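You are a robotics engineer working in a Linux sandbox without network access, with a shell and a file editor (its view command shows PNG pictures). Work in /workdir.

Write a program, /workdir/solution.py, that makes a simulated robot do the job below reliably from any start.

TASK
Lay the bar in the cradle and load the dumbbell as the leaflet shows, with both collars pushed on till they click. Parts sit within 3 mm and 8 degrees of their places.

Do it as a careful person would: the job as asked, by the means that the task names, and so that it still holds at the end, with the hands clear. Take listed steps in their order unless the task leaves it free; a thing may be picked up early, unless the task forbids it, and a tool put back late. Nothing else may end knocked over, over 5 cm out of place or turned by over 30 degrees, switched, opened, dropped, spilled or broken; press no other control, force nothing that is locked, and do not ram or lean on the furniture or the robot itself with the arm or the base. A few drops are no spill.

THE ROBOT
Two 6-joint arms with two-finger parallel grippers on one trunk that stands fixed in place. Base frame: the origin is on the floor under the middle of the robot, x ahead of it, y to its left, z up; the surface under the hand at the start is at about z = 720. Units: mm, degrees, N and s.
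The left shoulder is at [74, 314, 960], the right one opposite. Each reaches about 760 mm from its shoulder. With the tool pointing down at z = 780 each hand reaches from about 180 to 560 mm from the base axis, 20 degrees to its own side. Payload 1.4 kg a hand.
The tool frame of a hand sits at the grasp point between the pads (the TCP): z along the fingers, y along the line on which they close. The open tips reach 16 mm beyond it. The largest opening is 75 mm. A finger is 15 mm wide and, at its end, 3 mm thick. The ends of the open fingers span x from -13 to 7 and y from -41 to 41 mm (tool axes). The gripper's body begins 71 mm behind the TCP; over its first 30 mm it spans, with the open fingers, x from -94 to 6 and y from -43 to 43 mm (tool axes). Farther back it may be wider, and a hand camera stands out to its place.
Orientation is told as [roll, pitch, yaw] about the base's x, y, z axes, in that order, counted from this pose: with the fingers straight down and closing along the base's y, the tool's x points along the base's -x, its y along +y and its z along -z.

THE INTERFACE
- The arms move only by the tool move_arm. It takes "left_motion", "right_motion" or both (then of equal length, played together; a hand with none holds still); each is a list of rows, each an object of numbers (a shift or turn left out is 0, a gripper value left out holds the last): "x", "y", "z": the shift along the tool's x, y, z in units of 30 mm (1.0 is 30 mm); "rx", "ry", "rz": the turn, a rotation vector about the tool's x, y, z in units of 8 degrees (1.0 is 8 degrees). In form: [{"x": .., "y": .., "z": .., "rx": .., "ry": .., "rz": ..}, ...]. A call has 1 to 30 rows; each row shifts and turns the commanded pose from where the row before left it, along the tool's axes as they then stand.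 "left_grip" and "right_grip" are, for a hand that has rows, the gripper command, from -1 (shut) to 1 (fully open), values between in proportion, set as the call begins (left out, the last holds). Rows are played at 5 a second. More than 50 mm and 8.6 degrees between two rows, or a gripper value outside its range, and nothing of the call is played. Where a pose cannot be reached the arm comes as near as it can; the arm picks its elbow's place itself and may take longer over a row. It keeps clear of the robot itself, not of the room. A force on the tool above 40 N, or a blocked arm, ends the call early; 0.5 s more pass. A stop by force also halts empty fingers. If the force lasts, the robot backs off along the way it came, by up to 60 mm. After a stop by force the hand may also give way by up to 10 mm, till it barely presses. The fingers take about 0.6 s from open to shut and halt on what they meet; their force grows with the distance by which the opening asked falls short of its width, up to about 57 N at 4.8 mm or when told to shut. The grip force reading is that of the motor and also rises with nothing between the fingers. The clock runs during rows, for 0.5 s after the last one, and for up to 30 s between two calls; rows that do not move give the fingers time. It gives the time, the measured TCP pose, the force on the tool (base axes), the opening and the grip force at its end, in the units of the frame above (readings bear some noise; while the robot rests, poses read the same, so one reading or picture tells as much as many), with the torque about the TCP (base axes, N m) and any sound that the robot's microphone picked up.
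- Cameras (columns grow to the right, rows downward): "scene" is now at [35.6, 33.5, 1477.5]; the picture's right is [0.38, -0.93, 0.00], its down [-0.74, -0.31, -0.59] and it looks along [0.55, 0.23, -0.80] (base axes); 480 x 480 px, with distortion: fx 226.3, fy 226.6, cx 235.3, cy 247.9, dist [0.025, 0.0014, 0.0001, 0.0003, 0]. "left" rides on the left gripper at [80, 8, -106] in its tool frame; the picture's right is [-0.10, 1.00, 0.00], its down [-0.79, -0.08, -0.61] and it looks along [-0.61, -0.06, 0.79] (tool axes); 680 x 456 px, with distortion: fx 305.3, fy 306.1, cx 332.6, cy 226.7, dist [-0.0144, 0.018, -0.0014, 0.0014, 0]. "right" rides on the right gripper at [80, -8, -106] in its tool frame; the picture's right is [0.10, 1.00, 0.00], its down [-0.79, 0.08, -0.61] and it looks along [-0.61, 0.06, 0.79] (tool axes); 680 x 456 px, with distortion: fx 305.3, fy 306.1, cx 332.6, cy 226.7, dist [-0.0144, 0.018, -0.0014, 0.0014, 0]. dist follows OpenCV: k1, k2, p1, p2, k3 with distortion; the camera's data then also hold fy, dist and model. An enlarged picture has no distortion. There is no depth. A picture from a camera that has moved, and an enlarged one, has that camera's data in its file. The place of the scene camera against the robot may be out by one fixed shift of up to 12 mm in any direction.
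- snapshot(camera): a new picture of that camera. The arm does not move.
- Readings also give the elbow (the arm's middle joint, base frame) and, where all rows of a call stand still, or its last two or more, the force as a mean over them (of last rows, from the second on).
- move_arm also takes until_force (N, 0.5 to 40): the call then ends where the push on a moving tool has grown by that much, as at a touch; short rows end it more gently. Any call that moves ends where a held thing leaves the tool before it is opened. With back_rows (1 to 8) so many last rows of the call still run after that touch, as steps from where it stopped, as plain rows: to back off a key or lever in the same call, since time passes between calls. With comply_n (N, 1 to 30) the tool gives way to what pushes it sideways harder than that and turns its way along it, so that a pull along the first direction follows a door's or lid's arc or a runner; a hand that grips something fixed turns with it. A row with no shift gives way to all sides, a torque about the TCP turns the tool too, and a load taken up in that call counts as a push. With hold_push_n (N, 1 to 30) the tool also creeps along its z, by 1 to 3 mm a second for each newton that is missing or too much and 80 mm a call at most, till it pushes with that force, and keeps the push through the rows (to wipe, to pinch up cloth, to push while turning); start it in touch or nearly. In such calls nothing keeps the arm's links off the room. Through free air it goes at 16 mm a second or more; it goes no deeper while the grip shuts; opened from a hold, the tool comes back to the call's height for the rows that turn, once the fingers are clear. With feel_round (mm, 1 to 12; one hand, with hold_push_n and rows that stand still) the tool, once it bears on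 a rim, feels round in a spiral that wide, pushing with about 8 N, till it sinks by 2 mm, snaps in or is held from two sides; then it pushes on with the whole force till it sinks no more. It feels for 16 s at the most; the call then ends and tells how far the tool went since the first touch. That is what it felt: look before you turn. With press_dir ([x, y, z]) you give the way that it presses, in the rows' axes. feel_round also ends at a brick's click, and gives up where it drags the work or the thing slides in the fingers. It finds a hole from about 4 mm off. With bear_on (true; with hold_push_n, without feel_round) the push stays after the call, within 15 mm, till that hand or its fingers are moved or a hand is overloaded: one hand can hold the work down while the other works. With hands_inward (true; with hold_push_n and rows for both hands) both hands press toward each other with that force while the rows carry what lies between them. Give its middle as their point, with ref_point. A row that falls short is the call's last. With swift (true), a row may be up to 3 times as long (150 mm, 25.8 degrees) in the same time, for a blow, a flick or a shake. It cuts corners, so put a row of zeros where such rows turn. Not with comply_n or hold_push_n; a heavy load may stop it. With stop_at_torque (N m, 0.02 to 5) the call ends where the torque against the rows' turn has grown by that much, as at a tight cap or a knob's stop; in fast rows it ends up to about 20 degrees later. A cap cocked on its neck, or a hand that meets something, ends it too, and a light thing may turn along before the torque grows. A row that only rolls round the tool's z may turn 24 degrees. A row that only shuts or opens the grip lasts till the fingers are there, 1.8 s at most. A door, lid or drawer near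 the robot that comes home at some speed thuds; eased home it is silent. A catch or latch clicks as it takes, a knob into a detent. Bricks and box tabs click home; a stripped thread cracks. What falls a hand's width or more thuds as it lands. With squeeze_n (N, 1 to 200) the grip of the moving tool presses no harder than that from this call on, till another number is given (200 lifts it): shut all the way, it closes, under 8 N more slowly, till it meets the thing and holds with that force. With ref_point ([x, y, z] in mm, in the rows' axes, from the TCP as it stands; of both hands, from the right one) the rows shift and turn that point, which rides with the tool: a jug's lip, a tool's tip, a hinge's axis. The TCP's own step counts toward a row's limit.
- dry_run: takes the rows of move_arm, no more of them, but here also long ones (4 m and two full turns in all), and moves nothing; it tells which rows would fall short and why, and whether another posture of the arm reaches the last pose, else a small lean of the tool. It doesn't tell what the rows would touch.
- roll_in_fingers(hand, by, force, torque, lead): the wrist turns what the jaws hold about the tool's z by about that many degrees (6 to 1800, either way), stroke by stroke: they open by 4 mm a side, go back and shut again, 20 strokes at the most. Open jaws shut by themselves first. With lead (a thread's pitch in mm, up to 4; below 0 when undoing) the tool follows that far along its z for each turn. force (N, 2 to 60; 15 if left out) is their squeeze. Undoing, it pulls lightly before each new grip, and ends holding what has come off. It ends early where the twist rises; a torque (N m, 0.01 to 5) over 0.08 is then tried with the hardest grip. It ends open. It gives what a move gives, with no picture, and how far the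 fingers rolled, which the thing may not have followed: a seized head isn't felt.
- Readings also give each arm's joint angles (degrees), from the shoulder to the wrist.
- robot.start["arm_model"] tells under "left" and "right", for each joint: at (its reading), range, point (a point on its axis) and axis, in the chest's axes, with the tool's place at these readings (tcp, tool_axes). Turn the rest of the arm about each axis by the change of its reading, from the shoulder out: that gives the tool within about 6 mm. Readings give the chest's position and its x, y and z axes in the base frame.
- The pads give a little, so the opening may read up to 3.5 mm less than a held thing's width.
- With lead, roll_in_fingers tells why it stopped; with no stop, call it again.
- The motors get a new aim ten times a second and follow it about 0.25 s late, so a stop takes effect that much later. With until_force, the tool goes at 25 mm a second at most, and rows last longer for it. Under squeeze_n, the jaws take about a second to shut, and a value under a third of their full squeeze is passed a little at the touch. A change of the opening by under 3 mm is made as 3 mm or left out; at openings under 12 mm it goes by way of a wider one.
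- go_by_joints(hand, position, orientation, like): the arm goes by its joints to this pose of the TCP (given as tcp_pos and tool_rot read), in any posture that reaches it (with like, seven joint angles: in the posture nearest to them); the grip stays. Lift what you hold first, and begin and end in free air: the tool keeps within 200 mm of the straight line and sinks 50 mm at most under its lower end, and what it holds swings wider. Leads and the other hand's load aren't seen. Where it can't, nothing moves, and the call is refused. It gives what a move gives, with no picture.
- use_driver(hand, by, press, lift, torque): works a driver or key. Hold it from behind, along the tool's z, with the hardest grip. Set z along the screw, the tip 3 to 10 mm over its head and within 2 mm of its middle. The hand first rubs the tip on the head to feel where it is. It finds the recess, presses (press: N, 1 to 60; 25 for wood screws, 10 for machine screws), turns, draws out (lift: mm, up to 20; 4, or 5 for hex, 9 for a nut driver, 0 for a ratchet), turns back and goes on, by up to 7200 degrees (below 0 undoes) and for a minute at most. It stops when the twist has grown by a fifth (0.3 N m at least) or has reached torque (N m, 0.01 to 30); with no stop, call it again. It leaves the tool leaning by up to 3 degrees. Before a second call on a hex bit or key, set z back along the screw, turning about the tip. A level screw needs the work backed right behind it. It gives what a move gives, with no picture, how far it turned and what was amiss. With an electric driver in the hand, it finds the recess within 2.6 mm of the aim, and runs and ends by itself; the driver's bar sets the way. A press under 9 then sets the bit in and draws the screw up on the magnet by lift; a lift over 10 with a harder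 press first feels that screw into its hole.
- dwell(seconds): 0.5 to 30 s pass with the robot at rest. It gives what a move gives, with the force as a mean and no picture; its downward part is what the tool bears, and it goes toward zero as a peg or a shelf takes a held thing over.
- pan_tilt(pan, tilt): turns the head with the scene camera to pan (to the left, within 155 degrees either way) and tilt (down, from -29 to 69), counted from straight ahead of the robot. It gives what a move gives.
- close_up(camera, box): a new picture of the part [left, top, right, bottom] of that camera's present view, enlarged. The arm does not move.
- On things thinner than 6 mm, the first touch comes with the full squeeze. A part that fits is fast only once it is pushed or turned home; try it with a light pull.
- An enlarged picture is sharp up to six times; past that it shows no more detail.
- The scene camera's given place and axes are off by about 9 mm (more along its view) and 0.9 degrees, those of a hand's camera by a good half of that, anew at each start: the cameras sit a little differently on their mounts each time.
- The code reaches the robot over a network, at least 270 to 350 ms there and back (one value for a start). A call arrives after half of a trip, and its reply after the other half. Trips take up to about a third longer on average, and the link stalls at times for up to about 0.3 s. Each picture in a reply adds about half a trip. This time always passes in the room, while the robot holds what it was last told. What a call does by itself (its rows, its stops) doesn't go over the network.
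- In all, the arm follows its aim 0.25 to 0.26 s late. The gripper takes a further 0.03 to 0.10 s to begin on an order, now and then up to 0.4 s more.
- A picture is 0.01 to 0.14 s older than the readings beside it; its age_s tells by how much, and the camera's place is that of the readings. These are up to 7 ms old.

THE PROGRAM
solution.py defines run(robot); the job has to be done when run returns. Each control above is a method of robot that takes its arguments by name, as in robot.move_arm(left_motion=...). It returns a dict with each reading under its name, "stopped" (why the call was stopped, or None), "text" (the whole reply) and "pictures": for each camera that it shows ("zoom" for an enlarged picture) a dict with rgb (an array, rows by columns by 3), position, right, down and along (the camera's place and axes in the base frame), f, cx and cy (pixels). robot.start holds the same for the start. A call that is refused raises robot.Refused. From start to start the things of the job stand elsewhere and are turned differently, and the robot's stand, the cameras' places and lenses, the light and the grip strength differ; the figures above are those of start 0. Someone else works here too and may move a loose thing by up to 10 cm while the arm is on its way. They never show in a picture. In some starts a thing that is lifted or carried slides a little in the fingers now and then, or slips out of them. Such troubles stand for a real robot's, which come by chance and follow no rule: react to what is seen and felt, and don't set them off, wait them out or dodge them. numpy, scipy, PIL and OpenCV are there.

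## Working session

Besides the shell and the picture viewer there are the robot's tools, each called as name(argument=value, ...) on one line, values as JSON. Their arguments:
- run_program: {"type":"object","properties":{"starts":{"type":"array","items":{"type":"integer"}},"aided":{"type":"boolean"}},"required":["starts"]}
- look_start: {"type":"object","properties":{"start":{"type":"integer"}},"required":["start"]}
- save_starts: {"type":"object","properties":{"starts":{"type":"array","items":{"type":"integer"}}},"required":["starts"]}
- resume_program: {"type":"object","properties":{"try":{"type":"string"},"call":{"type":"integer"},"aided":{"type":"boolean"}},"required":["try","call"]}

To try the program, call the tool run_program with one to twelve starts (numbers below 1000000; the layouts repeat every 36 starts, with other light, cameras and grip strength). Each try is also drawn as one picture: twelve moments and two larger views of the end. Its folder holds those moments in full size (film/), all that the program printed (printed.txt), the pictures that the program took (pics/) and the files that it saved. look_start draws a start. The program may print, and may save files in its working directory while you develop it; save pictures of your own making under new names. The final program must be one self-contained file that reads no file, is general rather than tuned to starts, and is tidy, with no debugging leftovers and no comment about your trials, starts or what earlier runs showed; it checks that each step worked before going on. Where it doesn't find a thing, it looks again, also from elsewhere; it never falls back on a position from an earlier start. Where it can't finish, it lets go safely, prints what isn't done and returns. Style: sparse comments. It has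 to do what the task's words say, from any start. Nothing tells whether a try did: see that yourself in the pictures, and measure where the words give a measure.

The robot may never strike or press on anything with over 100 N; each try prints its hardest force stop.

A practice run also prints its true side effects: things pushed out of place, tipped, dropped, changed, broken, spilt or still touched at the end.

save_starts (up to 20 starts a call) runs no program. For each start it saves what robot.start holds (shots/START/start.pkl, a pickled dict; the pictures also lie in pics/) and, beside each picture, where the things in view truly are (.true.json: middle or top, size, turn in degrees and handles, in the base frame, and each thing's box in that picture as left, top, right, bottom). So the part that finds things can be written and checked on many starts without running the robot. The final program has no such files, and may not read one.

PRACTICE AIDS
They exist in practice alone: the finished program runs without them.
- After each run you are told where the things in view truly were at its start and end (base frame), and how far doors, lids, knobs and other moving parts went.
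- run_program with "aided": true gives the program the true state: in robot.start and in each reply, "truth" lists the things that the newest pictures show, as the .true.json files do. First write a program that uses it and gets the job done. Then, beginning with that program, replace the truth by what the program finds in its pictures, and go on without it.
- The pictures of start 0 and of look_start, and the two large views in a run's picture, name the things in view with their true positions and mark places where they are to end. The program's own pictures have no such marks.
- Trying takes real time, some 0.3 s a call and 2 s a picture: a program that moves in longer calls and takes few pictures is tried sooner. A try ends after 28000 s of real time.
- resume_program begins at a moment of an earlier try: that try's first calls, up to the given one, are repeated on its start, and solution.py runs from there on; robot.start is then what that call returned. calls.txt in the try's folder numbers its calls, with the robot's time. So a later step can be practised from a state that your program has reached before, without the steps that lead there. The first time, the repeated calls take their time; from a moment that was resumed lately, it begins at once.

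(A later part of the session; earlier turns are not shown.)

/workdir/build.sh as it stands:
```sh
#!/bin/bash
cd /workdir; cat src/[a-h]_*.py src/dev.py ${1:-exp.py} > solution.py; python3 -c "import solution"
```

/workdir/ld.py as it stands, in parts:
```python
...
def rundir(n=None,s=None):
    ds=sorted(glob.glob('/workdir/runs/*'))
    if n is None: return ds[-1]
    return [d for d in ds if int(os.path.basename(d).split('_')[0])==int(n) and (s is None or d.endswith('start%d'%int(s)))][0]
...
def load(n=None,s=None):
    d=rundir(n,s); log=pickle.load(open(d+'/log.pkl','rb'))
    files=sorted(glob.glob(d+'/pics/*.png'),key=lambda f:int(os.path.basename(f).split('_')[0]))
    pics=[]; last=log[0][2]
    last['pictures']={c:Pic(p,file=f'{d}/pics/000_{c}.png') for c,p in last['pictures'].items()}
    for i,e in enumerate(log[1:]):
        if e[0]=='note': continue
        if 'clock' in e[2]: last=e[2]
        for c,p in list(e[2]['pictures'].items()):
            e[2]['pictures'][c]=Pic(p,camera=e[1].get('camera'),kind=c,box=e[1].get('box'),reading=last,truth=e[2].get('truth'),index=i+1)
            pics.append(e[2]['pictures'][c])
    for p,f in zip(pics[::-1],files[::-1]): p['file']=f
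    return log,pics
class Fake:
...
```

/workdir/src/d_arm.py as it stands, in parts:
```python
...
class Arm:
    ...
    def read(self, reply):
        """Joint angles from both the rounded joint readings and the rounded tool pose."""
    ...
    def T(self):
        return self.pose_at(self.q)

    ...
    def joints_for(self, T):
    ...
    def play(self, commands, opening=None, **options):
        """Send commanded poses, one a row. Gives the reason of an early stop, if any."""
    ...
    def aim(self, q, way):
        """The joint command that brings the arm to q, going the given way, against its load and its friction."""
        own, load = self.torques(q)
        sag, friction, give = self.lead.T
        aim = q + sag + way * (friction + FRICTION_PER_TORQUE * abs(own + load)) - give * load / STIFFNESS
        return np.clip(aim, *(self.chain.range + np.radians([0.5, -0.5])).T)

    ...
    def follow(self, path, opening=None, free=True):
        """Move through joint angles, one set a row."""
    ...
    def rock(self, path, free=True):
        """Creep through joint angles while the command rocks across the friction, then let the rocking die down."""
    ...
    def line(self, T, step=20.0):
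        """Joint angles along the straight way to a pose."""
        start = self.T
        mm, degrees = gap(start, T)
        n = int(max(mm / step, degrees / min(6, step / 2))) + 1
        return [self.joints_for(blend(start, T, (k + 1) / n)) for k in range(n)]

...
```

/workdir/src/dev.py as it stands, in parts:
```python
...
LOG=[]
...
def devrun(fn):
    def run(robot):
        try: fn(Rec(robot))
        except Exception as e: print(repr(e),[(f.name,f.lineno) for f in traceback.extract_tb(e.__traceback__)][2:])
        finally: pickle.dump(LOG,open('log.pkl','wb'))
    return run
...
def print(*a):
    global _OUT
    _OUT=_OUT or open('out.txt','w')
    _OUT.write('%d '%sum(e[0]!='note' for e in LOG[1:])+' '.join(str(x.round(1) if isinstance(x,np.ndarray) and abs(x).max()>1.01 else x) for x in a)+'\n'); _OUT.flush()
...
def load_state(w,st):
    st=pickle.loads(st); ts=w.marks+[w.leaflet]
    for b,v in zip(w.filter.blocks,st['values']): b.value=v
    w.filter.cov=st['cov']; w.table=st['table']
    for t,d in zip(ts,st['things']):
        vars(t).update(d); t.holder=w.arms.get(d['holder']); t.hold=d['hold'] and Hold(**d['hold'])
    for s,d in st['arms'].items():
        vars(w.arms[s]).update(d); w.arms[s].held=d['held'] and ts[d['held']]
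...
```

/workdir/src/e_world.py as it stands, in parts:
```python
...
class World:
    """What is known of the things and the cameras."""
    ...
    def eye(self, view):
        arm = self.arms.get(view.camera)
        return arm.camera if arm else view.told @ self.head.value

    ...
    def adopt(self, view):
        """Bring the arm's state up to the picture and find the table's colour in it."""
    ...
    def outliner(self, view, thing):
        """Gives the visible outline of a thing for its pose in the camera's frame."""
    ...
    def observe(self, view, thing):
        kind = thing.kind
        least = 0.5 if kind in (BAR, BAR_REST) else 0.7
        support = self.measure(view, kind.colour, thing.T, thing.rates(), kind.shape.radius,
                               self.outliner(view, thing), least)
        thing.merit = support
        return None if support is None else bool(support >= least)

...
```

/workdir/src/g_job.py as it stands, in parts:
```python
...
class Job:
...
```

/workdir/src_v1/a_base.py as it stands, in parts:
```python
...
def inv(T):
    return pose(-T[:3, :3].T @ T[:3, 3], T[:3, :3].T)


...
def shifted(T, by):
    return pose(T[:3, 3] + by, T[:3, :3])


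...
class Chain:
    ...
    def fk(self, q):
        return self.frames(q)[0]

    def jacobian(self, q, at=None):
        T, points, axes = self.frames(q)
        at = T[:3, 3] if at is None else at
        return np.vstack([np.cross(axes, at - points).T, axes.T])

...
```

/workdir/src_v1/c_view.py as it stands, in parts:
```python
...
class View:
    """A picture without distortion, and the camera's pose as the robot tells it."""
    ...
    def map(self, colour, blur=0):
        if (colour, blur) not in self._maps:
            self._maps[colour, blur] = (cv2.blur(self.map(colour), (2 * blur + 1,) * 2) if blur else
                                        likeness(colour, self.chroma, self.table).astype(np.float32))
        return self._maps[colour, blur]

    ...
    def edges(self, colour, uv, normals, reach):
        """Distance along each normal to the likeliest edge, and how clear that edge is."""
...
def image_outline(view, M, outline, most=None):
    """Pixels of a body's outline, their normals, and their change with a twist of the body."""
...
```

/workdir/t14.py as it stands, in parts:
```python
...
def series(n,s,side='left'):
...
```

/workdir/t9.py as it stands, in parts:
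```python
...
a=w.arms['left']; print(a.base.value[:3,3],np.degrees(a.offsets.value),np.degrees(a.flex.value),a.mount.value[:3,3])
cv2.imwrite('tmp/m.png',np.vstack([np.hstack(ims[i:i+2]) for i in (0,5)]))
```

```bash
cd /workdir && python3 show.py 15 11 24 147 l | cut -c1-170; python3 show.py 15 11 95 141 f | cut -c1-120
```

```text
24 LOOK cra96 bar90 | bar[-96.  53.  -6.] e[-0.1  1.3  1. ]
26 LOOK cra92 yel89 bar89 | bar[ 6. -3. 66.] e[-0.1  0.4 -0. ]
28 LOOK cra91 yel100 bar69 | bar[ 2. -2. 27.] e[0.2 1.5 3.2]
32 LOOK cra96 yel100 bar70 | bar[-1. -2. 20.] e[0.5 1.2 4.3]
36 LOOK cra89 yel100 bar34 | bar[ 1. -3. 18.] e[0.  2.1 4.9]
40 LOOK cra87 yel100 bar54 | bar[ 1.  1. 24.] e[-0.  -1.5 -0.8]
44 LOOK cra85 yel100 bar53 | bar[ 1.  0. 26.] e[-0.5 -0.6 -0.1]
48 LOOK cra88 yel100 bar56 | bar[ 0.  2. 22.] e[-0.7 -2.2  0. ]
51 LOOK cra77 yel100 bar55 | bar[ 0.  2. 25.] e[-0.8 -0.7 -2.1]
55 LOOK cra90 yel100 bar53 | bar[ 2.  3. 25.] e[-0.4 -3.5 -0.8]
59 LOOK cra92 yel100 bar57 | bar[ 0.  4. 24.] e[-0.5 -2.7 -1.8]
62 LOOK cra90 yel100 bar72 | bar[ 4.  1. 27.] e[-1.  -0.8 -1. ]
66 LOOK cra91 yel100 bar77 | bar[ 2. -2. 25.] e[-1.2  0.3 -0.2]
70 LOOK cra91 yel100 bar77 | bar[ 3. -3. 27.] e[-1.2  0.4 -0.9]
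74 LOOK cra91 yel100 bar78 | bar[ 0.  0. 21.] e[-1.   0.1 -0.4]
77 LOOK cra92 yel100 bar77 | bar[ 0. -1.  1.] e[-0.5  0.6 -1.1]
81 LOOK cra83 yel100 bar92 | bar[ 0. -1.  0.] e[-0.7  0.6  1.5]
83 LOOK cra66 blu98 blu98 col42 bar62 | 
85 LOOK cra92 blu99 blu96 col44 bar86 | 
88 LOOK cra98 blu99 blu78 col52 bar88 | blu[-40. 213. -10.] e[ 0.4 -0.8 -2.2]
94 LOOK cra93 blu99 blu90 col44 bar84 | blu[-39. 213.  32.] e[ 0.  -0.1  0.8]
96 LOOK cra75 blu82 bar83 | blu[   4. -139.   77.] e[ 1.2  0.4 -0.2]
98 LOOK cra81 blu84 bar88 | blu[   1. -134.    3.] e[ 1.1 -0.5  0.2]
102 LOOK cra74 blu79 bar89 | bar[ 0. -1.  0.] e[-1.1 -0.5 -0. ] blu[  -2. -130.    1.] e[ 0.1 -0.4  2.1]
106 LOOK cra79 blu78 bar90 | bar[ 0. -1.  0.] e[-1.3 -0.5 -0.1] blu[  -1. -132.   -3.] e[-0.   0.4  2.7]
109 LOOK cra81 blu78 bar82 | bar[0. 1. 0.] e[-1.6 -1.2 -0.1] blu[  -5. -126.   -2.] e[0.7 0.5 2.2]
111 LOOK cra82 blu72 bar90 | blu[   0. -130.    1.] e[-0.5 -0.5  2. ]
115 LOOK cra81 blu83 bar91 | blu[  -2. -134.    1.] e[-0.   0.1  2.1]
119 LOOK cra81 blu81 bar92 | blu[  -3. -132.   -1.] e[0.4 0.3 2.1]
123 LOOK cra83 blu80 bar78 | bar[0. 1. 0.] e[-1.7 -1.2 -0.2] blu[  -3. -128.   -7.] e[0.8 0.6 4.4]
125 LOOK cra79 blu76 bar87 | bar[0. 1. 0.] e[-1.8 -0.7 -0.2] blu[  -4. -126.   -3.] e[-0.5  1.2  5.5]
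127 LOOK cra82 blu82 bar94 | bar[0. 1. 0.] e[-1.9 -1.4 -0.2] blu[   1. -129.   -2.] e[-1.7 -0.9  2.7]
131 LOOK cra81 blu78 bar93 | blu[   1. -132.    1.] e[-2.4  0.2  5.1]
134 LOOK cra79 blu79 bar94 | blu[   0. -130.   -3.] e[-1.4 -0.1  3.4]
138 LOOK cra81 blu80 bar85 | blu[  -1. -130.    4.] e[-1.3 -0.3  3.8]
141 LOOK cra77 blu74 bar90 | bar[0. 1. 0.] e[-1.8 -0.7 -0.3] blu[  -2. -117.    0.] e[-0.5  1.2  5.5]
143 LOOK cra78 blu73 bar92 | bar[0. 1. 0.] e[-1.  -0.6 -0.4] blu[ -1. -75.  -1.] e[-2.1  0.4  5.5]
147 LOOK cra79 blu83 bar92 | bar[0. 1. 0.] e[-1.  -0.7 -0.4]
95 l 22 to [454. -38. 895.] err [ 3.  -4.   2.4] [ 0.1  0.4 -0.9 -0.3 -0.  -0.2]
97 l 13 to [453. -39. 821.] err [ 2.3 -0.6  2.4] [-0.1 -0.  -0.5  0.1  0.1  0. ]
99 l -1 to [452. -36. 820.] err [-0.1  2.8 -5.4] [-0.2  0.3  0.6 -0.5  0.   0.1]
100 l -1 to [452. -36. 820.] err [0.5 2.  0.6] [-0.2 -0.3  0.4 -0.1 -0.1 -0.3]
101 l -1 to [452. -36. 820.] err [0.1 0.9 2.7] [-0.  -0.4  0.2  0.1  0.1 -0. ]
103 l -1 to [453. -36. 819.] err [ 0.5 -0.9  3. ] [ 0.  -0.3 -0.1  0.1  0.   0.2]
104 l -1 to [453. -36. 819.] err [ 2.   0.1 -0.9] [-0.2  0.5 -0.8  0.4  0.  -0.1]
105 l -1 to [453. -36. 819.] err [ 1.2 -0.  -1.6] [-0.1  0.3 -0.2 -0.2 -0.1 -0.3]
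108 l -10 to [453. -19. 818.] err [-2.2 -9.7  0.6] [ 0.6  0.  -0.1 -1.  -1.   0.4]
110 l 2 to [454. -39. 818.] err [-0.1  1.4  2.2] [-0.1 -0.5  0.4 -0.  -0.1  0.2]
112 l -1 to [453. -36. 818.] err [1.2 0.6 1.9] [-0.1 -0.2 -0.1  0.1  0.2  0.1]
113 l -1 to [453. -36. 818.] err [-0.6 -1.7  2.6] [ 0.2 -0.3 -0.1  0.1  0.1  0.2]
114 l -1 to [453. -36. 818.] err [ 0.5 -2.8  3.5] [ 0.2  0.2 -1.2  0.9 -0.  -0.1]
116 l -1 to [453. -36. 818.] err [-2.7  1.5 -3.8] [ 0.1 -0.2  1.2 -0.8 -0.1 -0. ]
117 l -1 to [453. -36. 818.] err [-1.5  0.3  0.3] [ 0.1 -0.2  0.3  0.1  0.2  0. ]
118 l -1 to [453. -36. 818.] err [-0.4 -0.6  0.6] [ 0.1 -0.1  0.  -0.  -0.   0. ]
120 l -1 to [454. -36. 818.] err [ 1.1 -0.8  1.6] [-0.1  0.  -0.4  0.2 -0.2 -0.2]
121 l -1 to [454. -36. 818.] err [ 0.5 -0.  -1.8] [-0.   0.4 -0.3  0.1  0.   0.1]
122 l -1 to [454. -36. 818.] err [-1.   2.8 -4.6] [-0.1  0.1  0.8 -0.5  0.  -0.1]
124 l -9 to [453. -18. 816.] err [ -1.9 -10.8   1.1] [ 0.5 -0.3  0.5 -1.8 -1.6  0.2]
126 l 2 to [455. -38. 817.] err [-0.4  1.3 -0.2] [-0.1 -0.2  0.5 -0.2  0.  -0. ]
128 l -1 to [454. -36. 820.] err [ 0.3  0.  -2.7] [-0.1  0.4 -0.  -0.2 -0.2 -0. ]
129 l -1 to [454. -36. 820.] err [ 0.7 -0.8  3.9] [ 0.  -0.1 -0.8  0.8 -0.   0.1]
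130 l -1 to [454. -36. 820.] err [ 1.1 -1.5  2.2] [ 0.  -0.  -0.4  0.1  0.   0.1]
132 l -1 to [455. -36. 818.] err [-1.6  0.8 -2.1] [ 0.  -0.1  0.6 -0.4 -0.1 -0.1]
133 l -1 to [455. -36. 818.] err [-0.   0.3 -0.3] [-0.  -0.1  0.2 -0.2  0.   0.1]
135 l -1 to [454. -35. 820.] err [ 2.9 -2.4  3.2] [-0.   0.1 -0.9  0.1 -0.  -0.1]
136 l -1 to [454. -35. 820.] err [-1.5  2.8 -5.9] [-0.1  0.2  0.9 -0.7  0.1 -0.1]
137 l -1 to [454. -35. 820.] err [-0.6 -0.3  4. ] [ 0.1 -0.7  0.4 -0.1  0.1  0.1]
140 l -11 to [454. -18. 818.] err [-0.4 -2.6  1.8] [ 0.3 -0.  -0.4  0.2  0.   0. ]
```

```bash
cd /workdir && cat > rp.py <<'EOF'
from ld import *; import solution as S
class Run:
    def __init__(s,n,start):
        s.log,s.pics=load(n,start); s.states={e[2]['n']:e[2]['state'] for e in s.log if e[0]=='note' and e[1]=='state'}
        s.calls=[None]+[e for e in s.log[1:] if e[0]!='note']; s.w=S.World(Fake(s.log))
        s.looks={e[2]['n']:e[2] for e in s.log if e[0]=='note' and e[1]=='look'}
    def at(s,n):
        S.load_state(s.w,s.states[n]); e=s.calls[n]; cam=e[1]['camera']
        v=S.View(cam,list(e[2]['pictures'].values())[0]); s.w.whole[cam]=v
        return s.w,s.w.adopt(v)
def edgepic(w,v,things,b,sc=3,gain=1):
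    im=cv2.resize((255*(v.rgb/255)**(1/gain)).clip(0,255).astype(np.uint8)[b[1]:b[3],b[0]:b[2],::-1],None,fx=sc,fy=sc,interpolation=cv2.INTER_CUBIC)
    for t in things:
        uv,nm,_=S.image_outline(v,S.inv(w.eye(v))@t.T,w.outliner(v,t))
        if not len(uv): continue
        off,cl=v.edges(t.kind.colour,uv,nm,3)
        for p,n,o,c in zip(uv,nm,off,cl):
            a=(p+0.5-b[:2])*sc; cv2.circle(im,tuple(a.astype(int)),1,(0,255,0) if c>0.15 and abs(o)<1.3 else (0,0,255),-1)
    return im
EOF
python3 - <<'EOF'
from rp import *
r=Run(15,11); ims=[]
for n in (98,141):
    w,v=r.at(n); t=w.arms['left'].held
    print([(x.name,w.observe(v,x),x.merit) for x in (t,w.cradle,w.bar)])
    ims.append(edgepic(w,v,[t,w.cradle,w.bar],(270,0,680,300),2,1.5))
cv2.imwrite('tmp/m.png',np.hstack(ims))
EOF
```

```text
[('blue plate', True, np.float64(0.8385093167701864)), ('cradle', True, np.float64(0.8064516129032258)), ('bar', True, np.float64(0.8786407766990292))]
[('blue plate', True, np.float64(0.7446808510638298)), ('cradle', True, np.float64(0.7669902912621359)), ('bar', True, np.float64(0.9032258064516129))]
```

View /workdir/tmp/m.png

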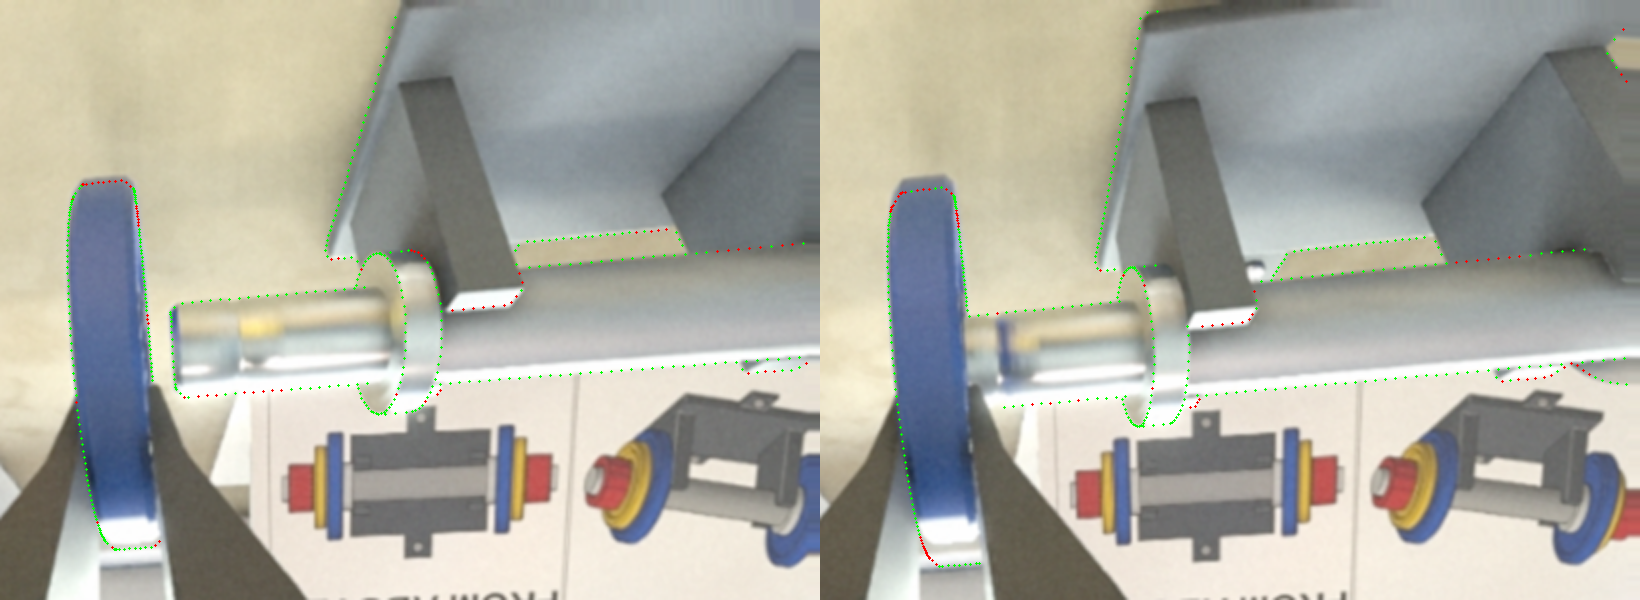

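```bash
cd /workdir && cat > t16.py <<'EOF'
from t14 import *; import sys
ch,out=series(int(sys.argv[1]),int(sys.argv[2]))
for o in out:
    if int(sys.argv[3])<=o['n']<=int(sys.argv[4]) and len(o['path'])==14:
        p=np.degrees(o['path']); tau=ch.jacobian(o['q']).T@o['F']/1000
        print(o['n'],'amp',(p[1]-p[-1])[1:4],'cmd-q',(p[-1]-np.degrees(o['q'])),'q',np.degrees(o['q'])[1:4],'tau',tau[1:4])
EOF
python3 t16.py 15 11 99 137; python3 t16.py 15 11 160 210
```

```text
99 amp [-2.04  1.21 -1.29] cmd-q [-0.12 -2.91 -0.8  -2.31  1.22 -0.24] q [47.8  76.02 32.81] tau [ 1.72 -0.13 -0.82]
100 amp [-2.1   1.33 -1.42] cmd-q [-0.01 -2.48 -0.9  -2.38  1.31  0.07] q [47.17 75.79 33.22] tau [3.82 3.38 1.45]
101 amp [-2.07  1.37 -1.43] cmd-q [-0.09 -2.2  -0.9  -2.52  1.17 -0.05] q [47.02 75.64 33.43] tau [2.83 1.64 0.32]
103 amp [-2.05  1.38 -1.43] cmd-q [-0.14 -2.14 -0.7  -2.55  1.19 -0.32] q [47.27 75.19 33.42] tau [2.7  1.86 0.58]
104 amp [-2.04  1.38 -1.43] cmd-q [ 0.03 -2.85  0.02 -2.87  1.2  -0.09] q [48.1  74.5  33.71] tau [ 1.57 -0.13 -0.76]
105 amp [-2.05  1.36 -1.42] cmd-q [ 0.02 -2.84 -0.31 -2.44  1.27  0.13] q [47.88 75.11 33.12] tau [3.22 2.07 0.53]
112 amp [-2.15  1.45 -1.42] cmd-q [ 0.09 -2.28 -0.45 -2.64  1.08 -0.17] q [47.54 75.19 33.48] tau [3.63 3.39 1.56]
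113 amp [-2.13  1.46 -1.43] cmd-q [-0.17 -2.11 -0.43 -2.72  1.08 -0.37] q [47.44 75.21 33.49] tau [2.76 2.2  0.85]
114 amp [-2.12  1.46 -1.44] cmd-q [-0.23 -2.45  0.71 -3.59  1.15 -0.15] q [47.89 74.11 34.31] tau [ 1.16 -0.89 -1.28]
116 amp [-2.12  1.51 -1.49] cmd-q [-0.18 -2.15 -1.25 -2.28  1.22 -0.16] q [47.52 76.33 32.72] tau [3.97 3.54 1.56]
117 amp [-2.12  1.48 -1.46] cmd-q [-0.27 -2.07 -0.73 -2.83  1.02 -0.22] q [47.51 75.4  33.6 ] tau [ 1.85  0.5  -0.29]
118 amp [-2.12  1.48 -1.47] cmd-q [-0.24 -2.09 -0.62 -2.74  1.16 -0.24] q [47.61 75.19 33.47] tau [3.35 2.91 1.27]
120 amp [-2.12  1.48 -1.46] cmd-q [-0.14 -2.17 -0.18 -2.9   1.29 -0.01] q [47.85 74.59 33.77] tau [2.99 2.34 0.9 ]
121 amp [-2.12  1.48 -1.46] cmd-q [-0.13 -2.53 -0.14 -2.89  1.19 -0.21] q [48.2  74.7  33.68] tau [3.2  2.2  0.68]
122 amp [-2.12  1.48 -1.46] cmd-q [-0.04 -2.42 -1.13 -2.31  1.15 -0.06] q [47.94 75.8  33.07] tau [3.02 1.83 0.41]
128 amp [-2.17  1.58 -1.5 ] cmd-q [-0.02 -2.6  -0.76 -2.29  1.32 -0.11] q [48.22 74.59 33.77] tau [ 2.08  0.77 -0.14]
129 amp [-2.21  1.59 -1.47] cmd-q [-0.07 -2.32 -0.03 -3.2   1.24 -0.2 ] q [47.77 73.88 34.78] tau [2.65 1.96 0.7 ]
130 amp [-2.2   1.64 -1.54] cmd-q [-0.11 -2.37 -0.05 -2.9   1.19 -0.24] q [47.86 74.19 34.12] tau [ 2.23  0.92 -0.07]
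132 amp [-2.21  1.66 -1.54] cmd-q [-0.11 -2.27 -0.97 -2.39  1.36 -0.09] q [48.13 74.92 33.69] tau [3.65 3.05 1.25]
133 amp [-2.2   1.64 -1.53] cmd-q [-0.07 -2.26 -0.79 -2.42  1.26 -0.28] q [48.16 74.51 33.88] tau [ 1.79  0.56 -0.22]
135 amp [-2.2   1.64 -1.53] cmd-q [-0.06 -2.43  0.21 -2.69  1.27 -0.08] q [47.91 73.8  34.1 ] tau [2.34 1.23 0.15]
136 amp [-2.2   1.65 -1.53] cmd-q [-0.   -2.56 -1.28 -1.95  1.19 -0.02] q [48.  75.6 33.3] tau [3.42 2.49 0.81]
137 amp [-2.2   1.64 -1.53] cmd-q [-0.16 -1.74 -1.09 -2.25  1.14 -0.21] q [47.09 75.07 33.89] tau [2.68 2.49 1.18]
165 amp [-1.63  1.24 -1.46] cmd-q [-0.15 -1.56 -1.2  -3.08  0.25 -0.04] q [ 20.71 121.9    6.79] tau [2.27 1.72 0.59]
166 amp [-1.62  1.29 -1.46] cmd-q [-0.15 -1.54 -1.16 -3.    0.16 -0.11] q [ 20.72 121.72   6.72] tau [2.12 1.56 0.51]
167 amp [-1.62  1.3  -1.47] cmd-q [-0.11 -1.58 -0.84 -3.14  0.28 -0.09] q [ 20.78 121.37   6.89] tau [1.91 1.4  0.44]
169 amp [-1.62  1.28 -1.46] cmd-q [-0.18 -1.51 -1.24 -2.9   0.29 -0.14] q [ 20.78 121.65   6.79] tau [2.1  1.97 0.8 ]
170 amp [-1.62  1.29 -1.47] cmd-q [-0.18 -1.61 -1.1  -2.92  0.11 -0.1 ] q [ 20.91 121.42   6.89] tau [1.71 1.36 0.5 ]
188 amp [ 1.77 -1.08  0.93] cmd-q [-0.17 -0.74  0.44 -0.52 -0.15 -0.18] q [47.75 79.13 52.39] tau [ 0.13 -0.57 -0.62]
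189 amp [ 1.83 -1.09  0.92] cmd-q [-0.13 -0.3  -0.4  -0.1  -0.2  -0.04] q [47.18 79.93 51.93] tau [0.65 0.88 0.52]
190 amp [ 1.78 -1.17  0.95] cmd-q [-0.2  -0.23 -0.01 -0.11 -0.23 -0.32] q [47.24 79.2  52.08] tau [0.22 0.61 0.47]
198 amp [-1.68  1.06 -1.37] cmd-q [ 0.03 -0.85 -0.48 -1.55  0.12  0.11] q [ 21.25 121.82   6.19] tau [1.36 1.53 0.67]
199 amp [-1.64  1.1  -1.41] cmd-q [-0.22 -1.12 -0.44 -1.65 -0.01 -0.15] q [ 21.62 121.69   6.4 ] tau [1.09 0.59 0.12]
200 amp [-1.66  1.1  -1.41] cmd-q [-0.35 -1.19 -0.51 -1.47 -0.07 -0.06] q [ 21.62 121.74   6.21] tau [1.28 0.8  0.21]
202 amp [-1.68  1.11 -1.42] cmd-q [-0.28 -0.85 -0.42 -1.83  0.04 -0.09] q [ 21.2  121.51   6.68] tau [0.79 0.29 0.02]
203 amp [-1.67  1.11 -1.41] cmd-q [-0.15 -0.73 -0.64 -1.59 -0.01 -0.12] q [ 21.16 121.73   6.34] tau [1.62 1.84 0.8 ]
204 amp [-1.66  1.11 -1.41] cmd-q [-0.1  -1.   -0.2  -1.71  0.16 -0.04] q [ 21.53 121.22   6.5 ] tau [1.26 1.36 0.6 ]
206 amp [-1.66  1.11 -1.41] cmd-q [-0.26 -0.95 -0.25 -1.81 -0.05 -0.03] q [ 21.51 121.32   6.6 ] tau [0.89 0.64 0.18]
```

```bash
cd /workdir && sed -n 97,100p runs/015_start11/calls.txt | cut -c1-150; cat > resume.py <<'EOF'
import sys,base64,zlib,subprocess; from ld import *
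log,_=load(sys.argv[1],sys.argv[2]); st=[e[2]['state'] for e in log if e[0]=='note' and e[1]=='state' and e[2]['n']==int(sys.argv[3])][0]
open('tmp/res.py','w').write('import base64,zlib\nSTATE=zlib.decompress(base64.b64decode(%r))\n'%base64.b64encode(zlib.compress(st))+open(sys.argv[4]).read())
subprocess.run(['./build.sh','tmp/res.py'])
EOF
cat > exp3.py <<'EOF'
def main(robot):
    print(list(robot.start), list(robot.start['pictures']))
    job=Job(robot); load_state(job.world,STATE); arm=job.left
    R=np.radians; q=arm.q.copy(); q=arm.joints_for(shifted(arm.T,[0,-15,10])); arm.follow([q])
    c=arm.aim(q,0); F=arm.aim(q,1)-c; print(np.degrees(F))
    def go(aims): arm.play(map(arm.chain.fk,aims))
    def ramp(a,b,n): return [a+(b-a)*(k+1)/n for k in range(n)]
    for mode,s in (('rock',[1,-1,1,-1,1,1]),('slow',[1,-1,1,-1,1,1]),('slow',[1,1,1,1,1,1]),('ramp',[1,-1,1,-1,1,1]),('ramp',[1,1,-1,1,1,1]),('ramp',[1,1,1,1,1,1]),('ramp',[1,-1,-1,-1,1,1])):
        s=np.array(s); E=[]
        for k in range(5):
            o=R(0.05)*np.random.normal(size=6); m=c+o
            if mode=='rock': aims=[m+s*(-1)**i*(F+R(e)) for i,e in enumerate((.3,.2,.1,0,-.1,-.2)) for _ in range(2)]+[m]
            if mode=='slow': aims=[m+s*(-1)**i*(F+R(e))*x for i,e in enumerate((.3,.2,.1,0,-.1,-.2)) for x in (0,.7,1,1)]+[m]
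            if mode=='ramp': aims=ramp(m,m-s*(F+R(.8)),3)+[m-s*(F+R(.8))]+ramp(m-s*(F+R(.8)),m+s*(F-R(.8)),3)+ramp(m+s*(F-R(.8)),m+s*F,5)+[m+s*F]*3+[m]
            go(aims); E.append(np.r_[np.degrees(arm.q-q-o),(arm.chain.fk(arm.q)-arm.chain.fk(q+o))[:3,3]])
        E=np.array(E); print(mode,s,'mean',str(E.mean(0)),'std',str(E.std(0,ddof=1)),'j3',str(E[:,2]))
run=devrun(main)
EOF
python3 resume.py 15 11 98 exp3.py
```

```text
97 258.5 s move_arm
98 258.8 s snapshot
99 262.6 s move_arm
100 266.0 s move_arm
```

resume_program(try="015_start11", call=98)

```text
start 11: the program ran to its end; ended at 259 s after 0 calls; force stops 0; side effects: db large1 is still touched; db large1 does not stay where it was left; picture: runs/016_start11/film.png
truly, at the start (base frame, mm): dumbbell bar middle [373.0, 143.0, 741.0], turned -85.0 degrees; blue weight plate middle [437.0, 362.0, 778.0], turned -6.0 degrees; yellow weight plate middle [299.0, -49.0, 767.0], turned 177.0 degrees; blue weight plate middle [430.0, 303.0, 778.0], turned -6.0 degrees; yellow weight plate middle [296.0, -109.0, 767.0], turned 177.0 degrees; red collar middle [445.0, 422.0, 752.0], turned -6.0 degrees; red collar middle [287.0, -169.0, 752.0], turned -3.0 degrees; plate rest middle [293.0, -109.0, 732.0], turned -93.0 degrees; plate rest middle [441.0, 362.0, 735.0], turned -96.0 degrees; orange wound rope middle [401.0, -350.0, 736.0], turned -92.0 degrees; bar rest middle [300.0, 90.0, 737.0], turned -90.0 degrees; white rope tray middle [324.0, -495.0, 745.0], turned -90.0 degrees
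truly, at the end (base frame, mm): dumbbell bar middle [470.0, 89.0, 788.0], turned -90.0 degrees; yellow weight plate middle [299.0, -49.0, 767.0], turned 177.0 degrees; blue weight plate middle [471.0, -44.0, 791.0], turned 0.0 degrees; yellow weight plate middle [296.0, -109.0, 767.0], turned 177.0 degrees; red collar middle [445.0, 422.0, 752.0], turned -6.0 degrees; red collar middle [287.0, -169.0, 752.0], turned -3.0 degrees; plate rest middle [293.0, -109.0, 732.0], turned -93.0 degrees; bar rest middle [300.0, 90.0, 737.0], turned -90.0 degrees; white rope tray middle [324.0, -495.0, 745.0], turned -90.0 degrees; orange wound rope middle [401.0, -350.0, 736.0], turned -92.0 degrees; blue wound rope middle [285.0, -706.0, 736.0], turned -2.0 degrees; leaflet middle [700.0, 211.0, 853.0], turned -94.0 degrees; plate rest middle [441.0, 362.0, 735.0], turned -96.0 degrees; leaflet middle [768.0, -360.0, 853.0], turned -90.0 degrees; white rope tray middle [520.0, -495.0, 745.0], turned -90.0 degrees
```

```bash
cd /workdir && cat runs/016_start11/out.txt | cut -c1-600; cat > resume.py <<'EOF'
import sys,base64,zlib,subprocess; from ld import *
log=pickle.load(open(rundir(sys.argv[1],sys.argv[2])+'/log.pkl','rb')); st=[e[2]['state'] for e in log if e[0]=='note' and e[1]=='state' and e[2]['n']==int(sys.argv[3])][0]
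open('tmp/res.py','w').write('''import base64,zlib
STATE,START=pickle.loads(zlib.decompress(base64.b64decode(%r)))
def resumed(robot):
    LOG[0]=('start',{},pickle.loads(pickle.dumps(START)))
    for c,p in START['pictures'].items(): p['rgb']=np.zeros((480,480,3) if c=='scene' else (456,680,3),np.uint8)
    robot.start=START; job=Job(robot); load_state(job.world,STATE); return job
'''%base64.b64encode(zlib.compress(pickle.dumps((st,log[0][2]))))+open(sys.argv[4]).read())
subprocess.run(['./build.sh','tmp/res.py'])
EOF
sed -i '2d; s/job=Job(robot); load_state(job.world,STATE)/job=resumed(robot)/' exp3.py; python3 resume.py 15 11 98 exp3.py
```

```text
0 ['stopped', 'text', 'clock', 'left_tcp_pos', 'left_tool_rot', 'left_force', 'left_ft_torque', 'left_opening', 'left_grasp_force', 'left_joint angles', 'left_elbow', 'right_tcp_pos', 'right_tool_rot', 'right_force', 'right_ft_torque', 'right_opening', 'right_grasp_force', 'right_joint angles', 'right_elbow', 'chest position', 'chest axes', 'head pan, tilt', 'taken', 'pictures', 'arm_model'] ['left']
0 KeyError('right') [('__init__', 1149), ('__init__', 792), ('__init__', 528)]
```

resume_program(try="015_start11", call=98)

```text
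start 11: the program ran to its end; ended at 416 s after 36 calls; force stops 0; side effects: db large1 is still touched; picture: runs/017_start11/film.png
truly, at the start (base frame, mm): dumbbell bar middle [373.0, 143.0, 741.0], turned -85.0 degrees; blue weight plate middle [437.0, 362.0, 778.0], turned -6.0 degrees; yellow weight plate middle [299.0, -49.0, 767.0], turned 177.0 degrees; blue weight plate middle [430.0, 303.0, 778.0], turned -6.0 degrees; yellow weight plate middle [296.0, -109.0, 767.0], turned 177.0 degrees; red collar middle [445.0, 422.0, 752.0], turned -6.0 degrees; red collar middle [287.0, -169.0, 752.0], turned -3.0 degrees; plate rest middle [293.0, -109.0, 732.0], turned -93.0 degrees; plate rest middle [441.0, 362.0, 735.0], turned -96.0 degrees; orange wound rope middle [401.0, -350.0, 736.0], turned -92.0 degrees; bar rest middle [300.0, 90.0, 737.0], turned -90.0 degrees; white rope tray middle [324.0, -495.0, 745.0], turned -90.0 degrees
truly, at the end (base frame, mm): dumbbell bar middle [470.0, 89.0, 788.0], turned -90.0 degrees; blue weight plate middle [437.0, 362.0, 778.0], turned -6.0 degrees; yellow weight plate middle [299.0, -49.0, 767.0], turned 177.0 degrees; blue weight plate middle [469.0, -56.0, 793.0], turned 0.0 degrees; yellow weight plate middle [296.0, -109.0, 767.0], turned 177.0 degrees; red collar middle [445.0, 422.0, 752.0], turned -6.0 degrees; red collar middle [287.0, -169.0, 752.0], turned -3.0 degrees; plate rest middle [293.0, -109.0, 732.0], turned -93.0 degrees; bar rest middle [300.0, 90.0, 737.0], turned -90.0 degrees; orange wound rope middle [401.0, -350.0, 736.0], turned -92.0 degrees; white rope tray middle [324.0, -495.0, 745.0], turned -90.0 degrees; blue wound rope middle [285.0, -706.0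, 736.0], turned -2.0 degrees; leaflet middle [700.0, 211.0, 853.0], turned -94.0 degrees; plate rest middle [441.0, 362.0, 735.0], turned -96.0 degrees; leaflet middle [768.0, -360.0, 853.0], turned -90.0 degrees; white rope tray middle [520.0, -495.0, 745.0], turned -90.0 degrees
```

```bash
cd /workdir && cat runs/017_start11/out.txt | sed 's/  */ /g'
```

```text
1 [0.3 1.8 1. 0.9 0.7 0.7]
6 rock [ 1 -1 1 -1 1 1] mean [-0.11 0. 0.05 -0.23 0.1 -0.14 1.35 0.59 0.05] std [0.08 0.23 0.25 0.08 0.03 0.13 0.99 0.74 0.73] j3 [ 0.26 0.18 0.25 -0.2 -0.25]
11 slow [ 1 -1 1 -1 1 1] mean [-0.14 -0.08 0.1 -0.07 0.05 -0.09 0.96 1.17 0.32] std [0.05 0.08 0.26 0.17 0.07 0.13 0.36 0.95 1.47] j3 [ 0.07 -0.14 -0.18 0.34 0.39]
16 slow [1 1 1 1 1 1] mean [-0.17 -0.14 0.17 -0.36 -0.02 -0.18 1.65 0.59 0.77] std [0.09 0.07 0.39 0.26 0.13 0.09 1.38 0.79 1.85] j3 [-0.23 0.19 0.69 -0.2 0.39]
21 ramp [ 1 -1 1 -1 1 1] mean [-0.34 0.1 0.44 -0.36 -0.33 -0.07 0.79 2.39 -3.03] std [0.08 0.12 0.18 0.11 0.08 0.13 0.54 0.62 0.63] j3 [0.23 0.63 0.58 0.51 0.26]
26 ramp [ 1 1 -1 1 1 1] mean [-0.4 -0.6 0.78 -0.32 -0.44 -0.04 0.7 2.81 1.23] std [0.1 0.1 0.21 0.17 0.05 0.09 0.67 1. 1.06] j3 [0.57 0.86 0.59 1.09 0.79]
31 ramp [1 1 1 1 1 1] mean [-0.44 -0.63 1.22 -0.5 -0.48 -0.23 -0.12 4.23 -0.71] std [0.08 0.08 0.34 0.22 0.06 0.13 1.21 1. 1.65] j3 [1.49 1.3 1.25 0.63 1.41]
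36 ramp [ 1 -1 -1 -1 1 1] mean [-0.44 -0.36 1.04 -0.86 -0.49 -0.02 1.1 2.78 -1.71] std [0.11 0.12 0.35 0.19 0.12 0.13 1.03 0.8 0.7 ] j3 [0.88 0.67 1.6 0.95 1.12]
```

```bash
cd /workdir && cat > exp3.py <<'EOF'
def main(robot):
    job=resumed(robot); arm=job.left
    R=np.radians; q=arm.joints_for(shifted(arm.T,[0,-35,40])); arm.follow([q]); arm.rock([q],free=False)
    c=arm.aim(q,0); D=[]
    for j,A in ((2,2.4),(1,3.0),(0,1.2),(3,2.4)):
        xs=np.r_[np.linspace(0,1,9)[3:],np.linspace(0,-1,9),np.linspace(0,1,9)[:7],0]*A
        for x in xs:
            arm.play([arm.chain.fk(c+R(x)*np.eye(6)[j])]*2); D.append(np.r_[j,x,np.degrees(arm.q-q)])
    np.save('D.npy',D)
run=devrun(main)
EOF
python3 resume.py 15 11 98 exp3.py
```

```text
(no output)
```

resume_program(try="015_start11", call=98)

```text
start 11: the program ran to its end; ended at 375 s after 94 calls; force stops 0; side effects: db large1 is still touched; picture: runs/018_start11/film.png
truly, at the start (base frame, mm): dumbbell bar middle [373.0, 143.0, 741.0], turned -85.0 degrees; blue weight plate middle [437.0, 362.0, 778.0], turned -6.0 degrees; yellow weight plate middle [299.0, -49.0, 767.0], turned 177.0 degrees; blue weight plate middle [430.0, 303.0, 778.0], turned -6.0 degrees; yellow weight plate middle [296.0, -109.0, 767.0], turned 177.0 degrees; red collar middle [445.0, 422.0, 752.0], turned -6.0 degrees; red collar middle [287.0, -169.0, 752.0], turned -3.0 degrees; plate rest middle [293.0, -109.0, 732.0], turned -93.0 degrees; plate rest middle [441.0, 362.0, 735.0], turned -96.0 degrees; orange wound rope middle [401.0, -350.0, 736.0], turned -92.0 degrees; bar rest middle [300.0, 90.0, 737.0], turned -90.0 degrees; white rope tray middle [324.0, -495.0, 745.0], turned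 -90.0 degrees
truly, at the end (base frame, mm): dumbbell bar middle [470.0, 89.0, 788.0], turned -90.0 degrees; blue weight plate middle [437.0, 362.0, 778.0], turned -6.0 degrees; yellow weight plate middle [299.0, -49.0, 767.0], turned 177.0 degrees; blue weight plate middle [467.0, -77.0, 826.0], turned 1.0 degrees; yellow weight plate middle [296.0, -109.0, 767.0], turned 177.0 degrees; red collar middle [445.0, 422.0, 752.0], turned -6.0 degrees; red collar middle [287.0, -169.0, 752.0], turned -3.0 degrees; plate rest middle [293.0, -109.0, 732.0], turned -93.0 degrees; bar rest middle [300.0, 90.0, 737.0], turned -90.0 degrees; orange wound rope middle [401.0, -350.0, 736.0], turned -92.0 degrees; white rope tray middle [324.0, -495.0, 745.0], turned -90.0 degrees; blue wound rope middle [285.0, -706.0, 736.0], turned -2.0 degrees; leaflet middle [700.0, 211.0, 853.0], turned -94.0 degrees; leaflet middle [768.0, -360.0, 853.0], turned -90.0 degrees; white rope tray middle [520.0, -495.0, 745.0], turned -90.0 degrees
```

```bash
cd /workdir && python3 - <<'EOF'
import numpy as np,cv2
D=np.load('runs/018_start11/D.npy'); im=np.full((500,1150,3),255,np.uint8)
for y in range(-3,4): cv2.line(im,(0,250-80*y),(1150,250-80*y),(200,200,200)); 
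for k,c in zip(range(1,8),[(0,0,0),(0,0,255),(0,160,0),(255,0,0),(0,160,255),(200,0,200),(160,160,0)]):
    P=np.c_[np.arange(len(D))*12+20,250-80*D[:,k]].astype(np.int32); cv2.polylines(im,[P],False,c,1,cv2.LINE_AA)
    for p in P: cv2.circle(im,tuple(p),2,c,-1)
    cv2.putText(im,'j%d'%(k-1) if k>1 else 'cmd',(k*50+650,490),0,0.6,c,2)
cv2.imwrite('tmp/m.png',im)
EOF
```

```text
(no output)
```

View /workdir/tmp/m.png

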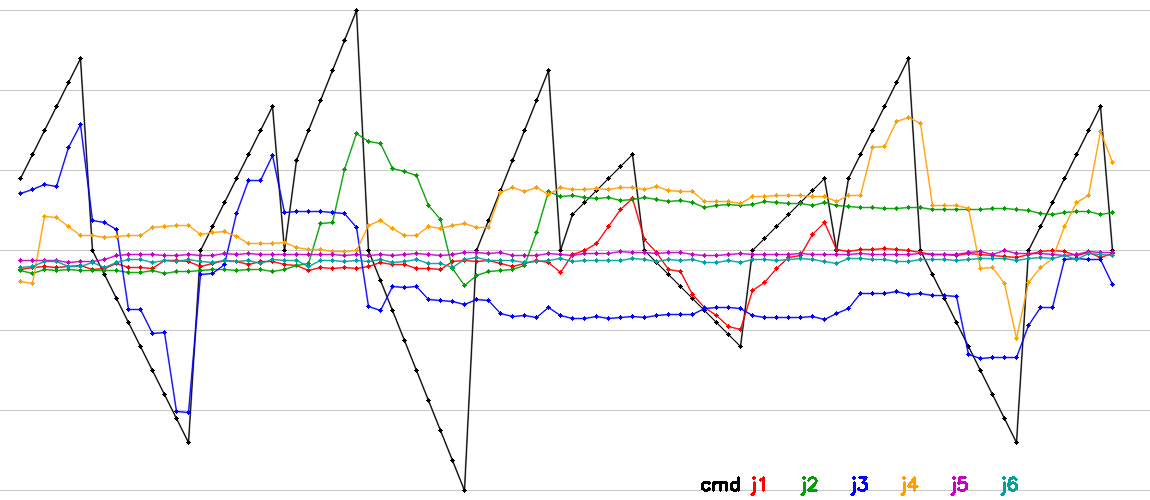

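```bash
cd /workdir && cat > exp3.py <<'EOF'
def main(robot):
    job=resumed(robot); arm=job.left
    R=np.radians; q=arm.joints_for(shifted(arm.T,[0,-35,30])); arm.follow([q])
    c=arm.aim(q,0); F=R([0.4,1.9,0.85,0.85,0.7,0.6])
    def go(aims): arm.play(map(arm.chain.fk,aims))
    A=[1,-1,1,-1,1,1]; B=[1,1,1,1,1,1]
    for rows,n,hi,lo,s in ((2,10,1.2,0.5,A),(1,14,1.5,0.6,A),(1,24,1.6,0.5,A),(1,14,2.2,0.6,A),(1,14,1.5,0.6,B),(1,24,1.6,0.5,B)):
        s=np.array(s); E=[]
        for k in range(10):
            o=R(0.05)*np.random.normal(size=6); m=c+o
            aims=[m+np.random.choice([-1,1],6)*(F+R(0.4))]*3+[m+s*(-1)**i*F*e for i,e in enumerate(np.linspace(hi,lo,n)) for _ in range(rows)]+[m]
            t=LOG[-1][2].get('clock',0); go(aims); E.append(np.r_[np.degrees(arm.q-q-o),(arm.chain.fk(arm.q)-arm.chain.fk(q+o))[:3,3]])
        E=np.array(E); print(rows,n,hi,lo,s,len(LOG[-1][1]['left_motion']),round(LOG[-1][2]['clock']-t,1),'mean',str(E.mean(0)),'std',str(E.std(0,ddof=1)))
run=devrun(main)
EOF
python3 resume.py 15 11 98 exp3.py
```

```text
(no output)
```

resume_program(try="015_start11", call=98)

```text
start 11: the program ran to its end; ended at 645 s after 71 calls; force stops 0; side effects: db large1 is still touched; picture: runs/019_start11/film.png
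truly, at the start (base frame, mm): dumbbell bar middle [373.0, 143.0, 741.0], turned -85.0 degrees; blue weight plate middle [437.0, 362.0, 778.0], turned -6.0 degrees; yellow weight plate middle [299.0, -49.0, 767.0], turned 177.0 degrees; blue weight plate middle [430.0, 303.0, 778.0], turned -6.0 degrees; yellow weight plate middle [296.0, -109.0, 767.0], turned 177.0 degrees; red collar middle [445.0, 422.0, 752.0], turned -6.0 degrees; red collar middle [287.0, -169.0, 752.0], turned -3.0 degrees; plate rest middle [293.0, -109.0, 732.0], turned -93.0 degrees; plate rest middle [441.0, 362.0, 735.0], turned -96.0 degrees; orange wound rope middle [401.0, -350.0, 736.0], turned -92.0 degrees; bar rest middle [300.0, 90.0, 737.0], turned -90.0 degrees; white rope tray middle [324.0, -495.0, 745.0], turned -90.0 degrees
truly, at the end (base frame, mm): dumbbell bar middle [470.0, 89.0, 788.0], turned -90.0 degrees; blue weight plate middle [437.0, 362.0, 778.0], turned -6.0 degrees; yellow weight plate middle [299.0, -49.0, 767.0], turned 177.0 degrees; blue weight plate middle [472.0, -79.0, 815.0], turned 0.0 degrees; yellow weight plate middle [296.0, -109.0, 767.0], turned 177.0 degrees; red collar middle [445.0, 422.0, 752.0], turned -6.0 degrees; red collar middle [287.0, -169.0, 752.0], turned -3.0 degrees; plate rest middle [293.0, -109.0, 732.0], turned -93.0 degrees; bar rest middle [300.0, 90.0, 737.0], turned -90.0 degrees; orange wound rope middle [401.0, -350.0, 736.0], turned -92.0 degrees; white rope tray middle [324.0, -495.0, 745.0], turned -90.0 degrees; blue wound rope middle [285.0, -706.0, 736.0], turned -2.0 degrees; leaflet middle [700.0, 211.0, 853.0], turned -94.0 degrees; leaflet middle [768.0, -360.0, 853.0], turned -90.0 degrees; white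 rope tray middle [520.0, -495.0, 745.0], turned -90.0 degrees
```

```bash
cd /workdir && cat runs/019_start11/out.txt | sed 's/  */ /g'
```

```text
11 2 10 1.2 0.5 [ 1 -1 1 -1 1 1] 24 5.6 mean [-0.27 0.15 -0.5 0. -0.1 -0.26 2.92 0.33 1.36] std [0.07 0.28 0.51 0.28 0.09 0.15 1.15 1.14 3.46]
21 1 14 1.5 0.6 [ 1 -1 1 -1 1 1] 18 4.4 mean [-0.35 0.4 -0.34 -0.31 0.05 -0.22 3.87 1.15 -1.39] std [0.11 0.47 0.23 0.19 0.29 0.21 1.68 1.39 4.26]
31 1 24 1.6 0.5 [ 1 -1 1 -1 1 1] 28 6.4 mean [-0.34 0.39 -0.12 -0.3 0.06 -0.31 3.07 1.91 -2.6 ] std [0.09 0.38 0.63 0.4 0.22 0.22 1. 1.23 3.46]
41 1 14 2.2 0.6 [ 1 -1 1 -1 1 1] 23 5.3 mean [-0.34 0.07 -0.2 -0.1 -0. -0.34 3.07 1.7 0.57] std [0.06 0.24 0.5 0.28 0.05 0.09 1.06 0.67 2.68]
51 1 14 1.5 0.6 [1 1 1 1 1 1] 27 6.3 mean [-0.37 0.19 0.12 -0.29 0. -0.31 2.67 2.58 -2.06] std [0.08 0.26 0.48 0.33 0.09 0.12 1.13 1.37 4.23]
71 1 24 1.6 0.5 [1 1 1 1 1 1] 12 10.0 mean [-0.24 0. 0.41 -0.47 0.04 -0.2 1.72 1.83 -1.69] std [0.13 0.29 0.32 0.16 0.07 0.12 1.15 1.63 3.11]
```

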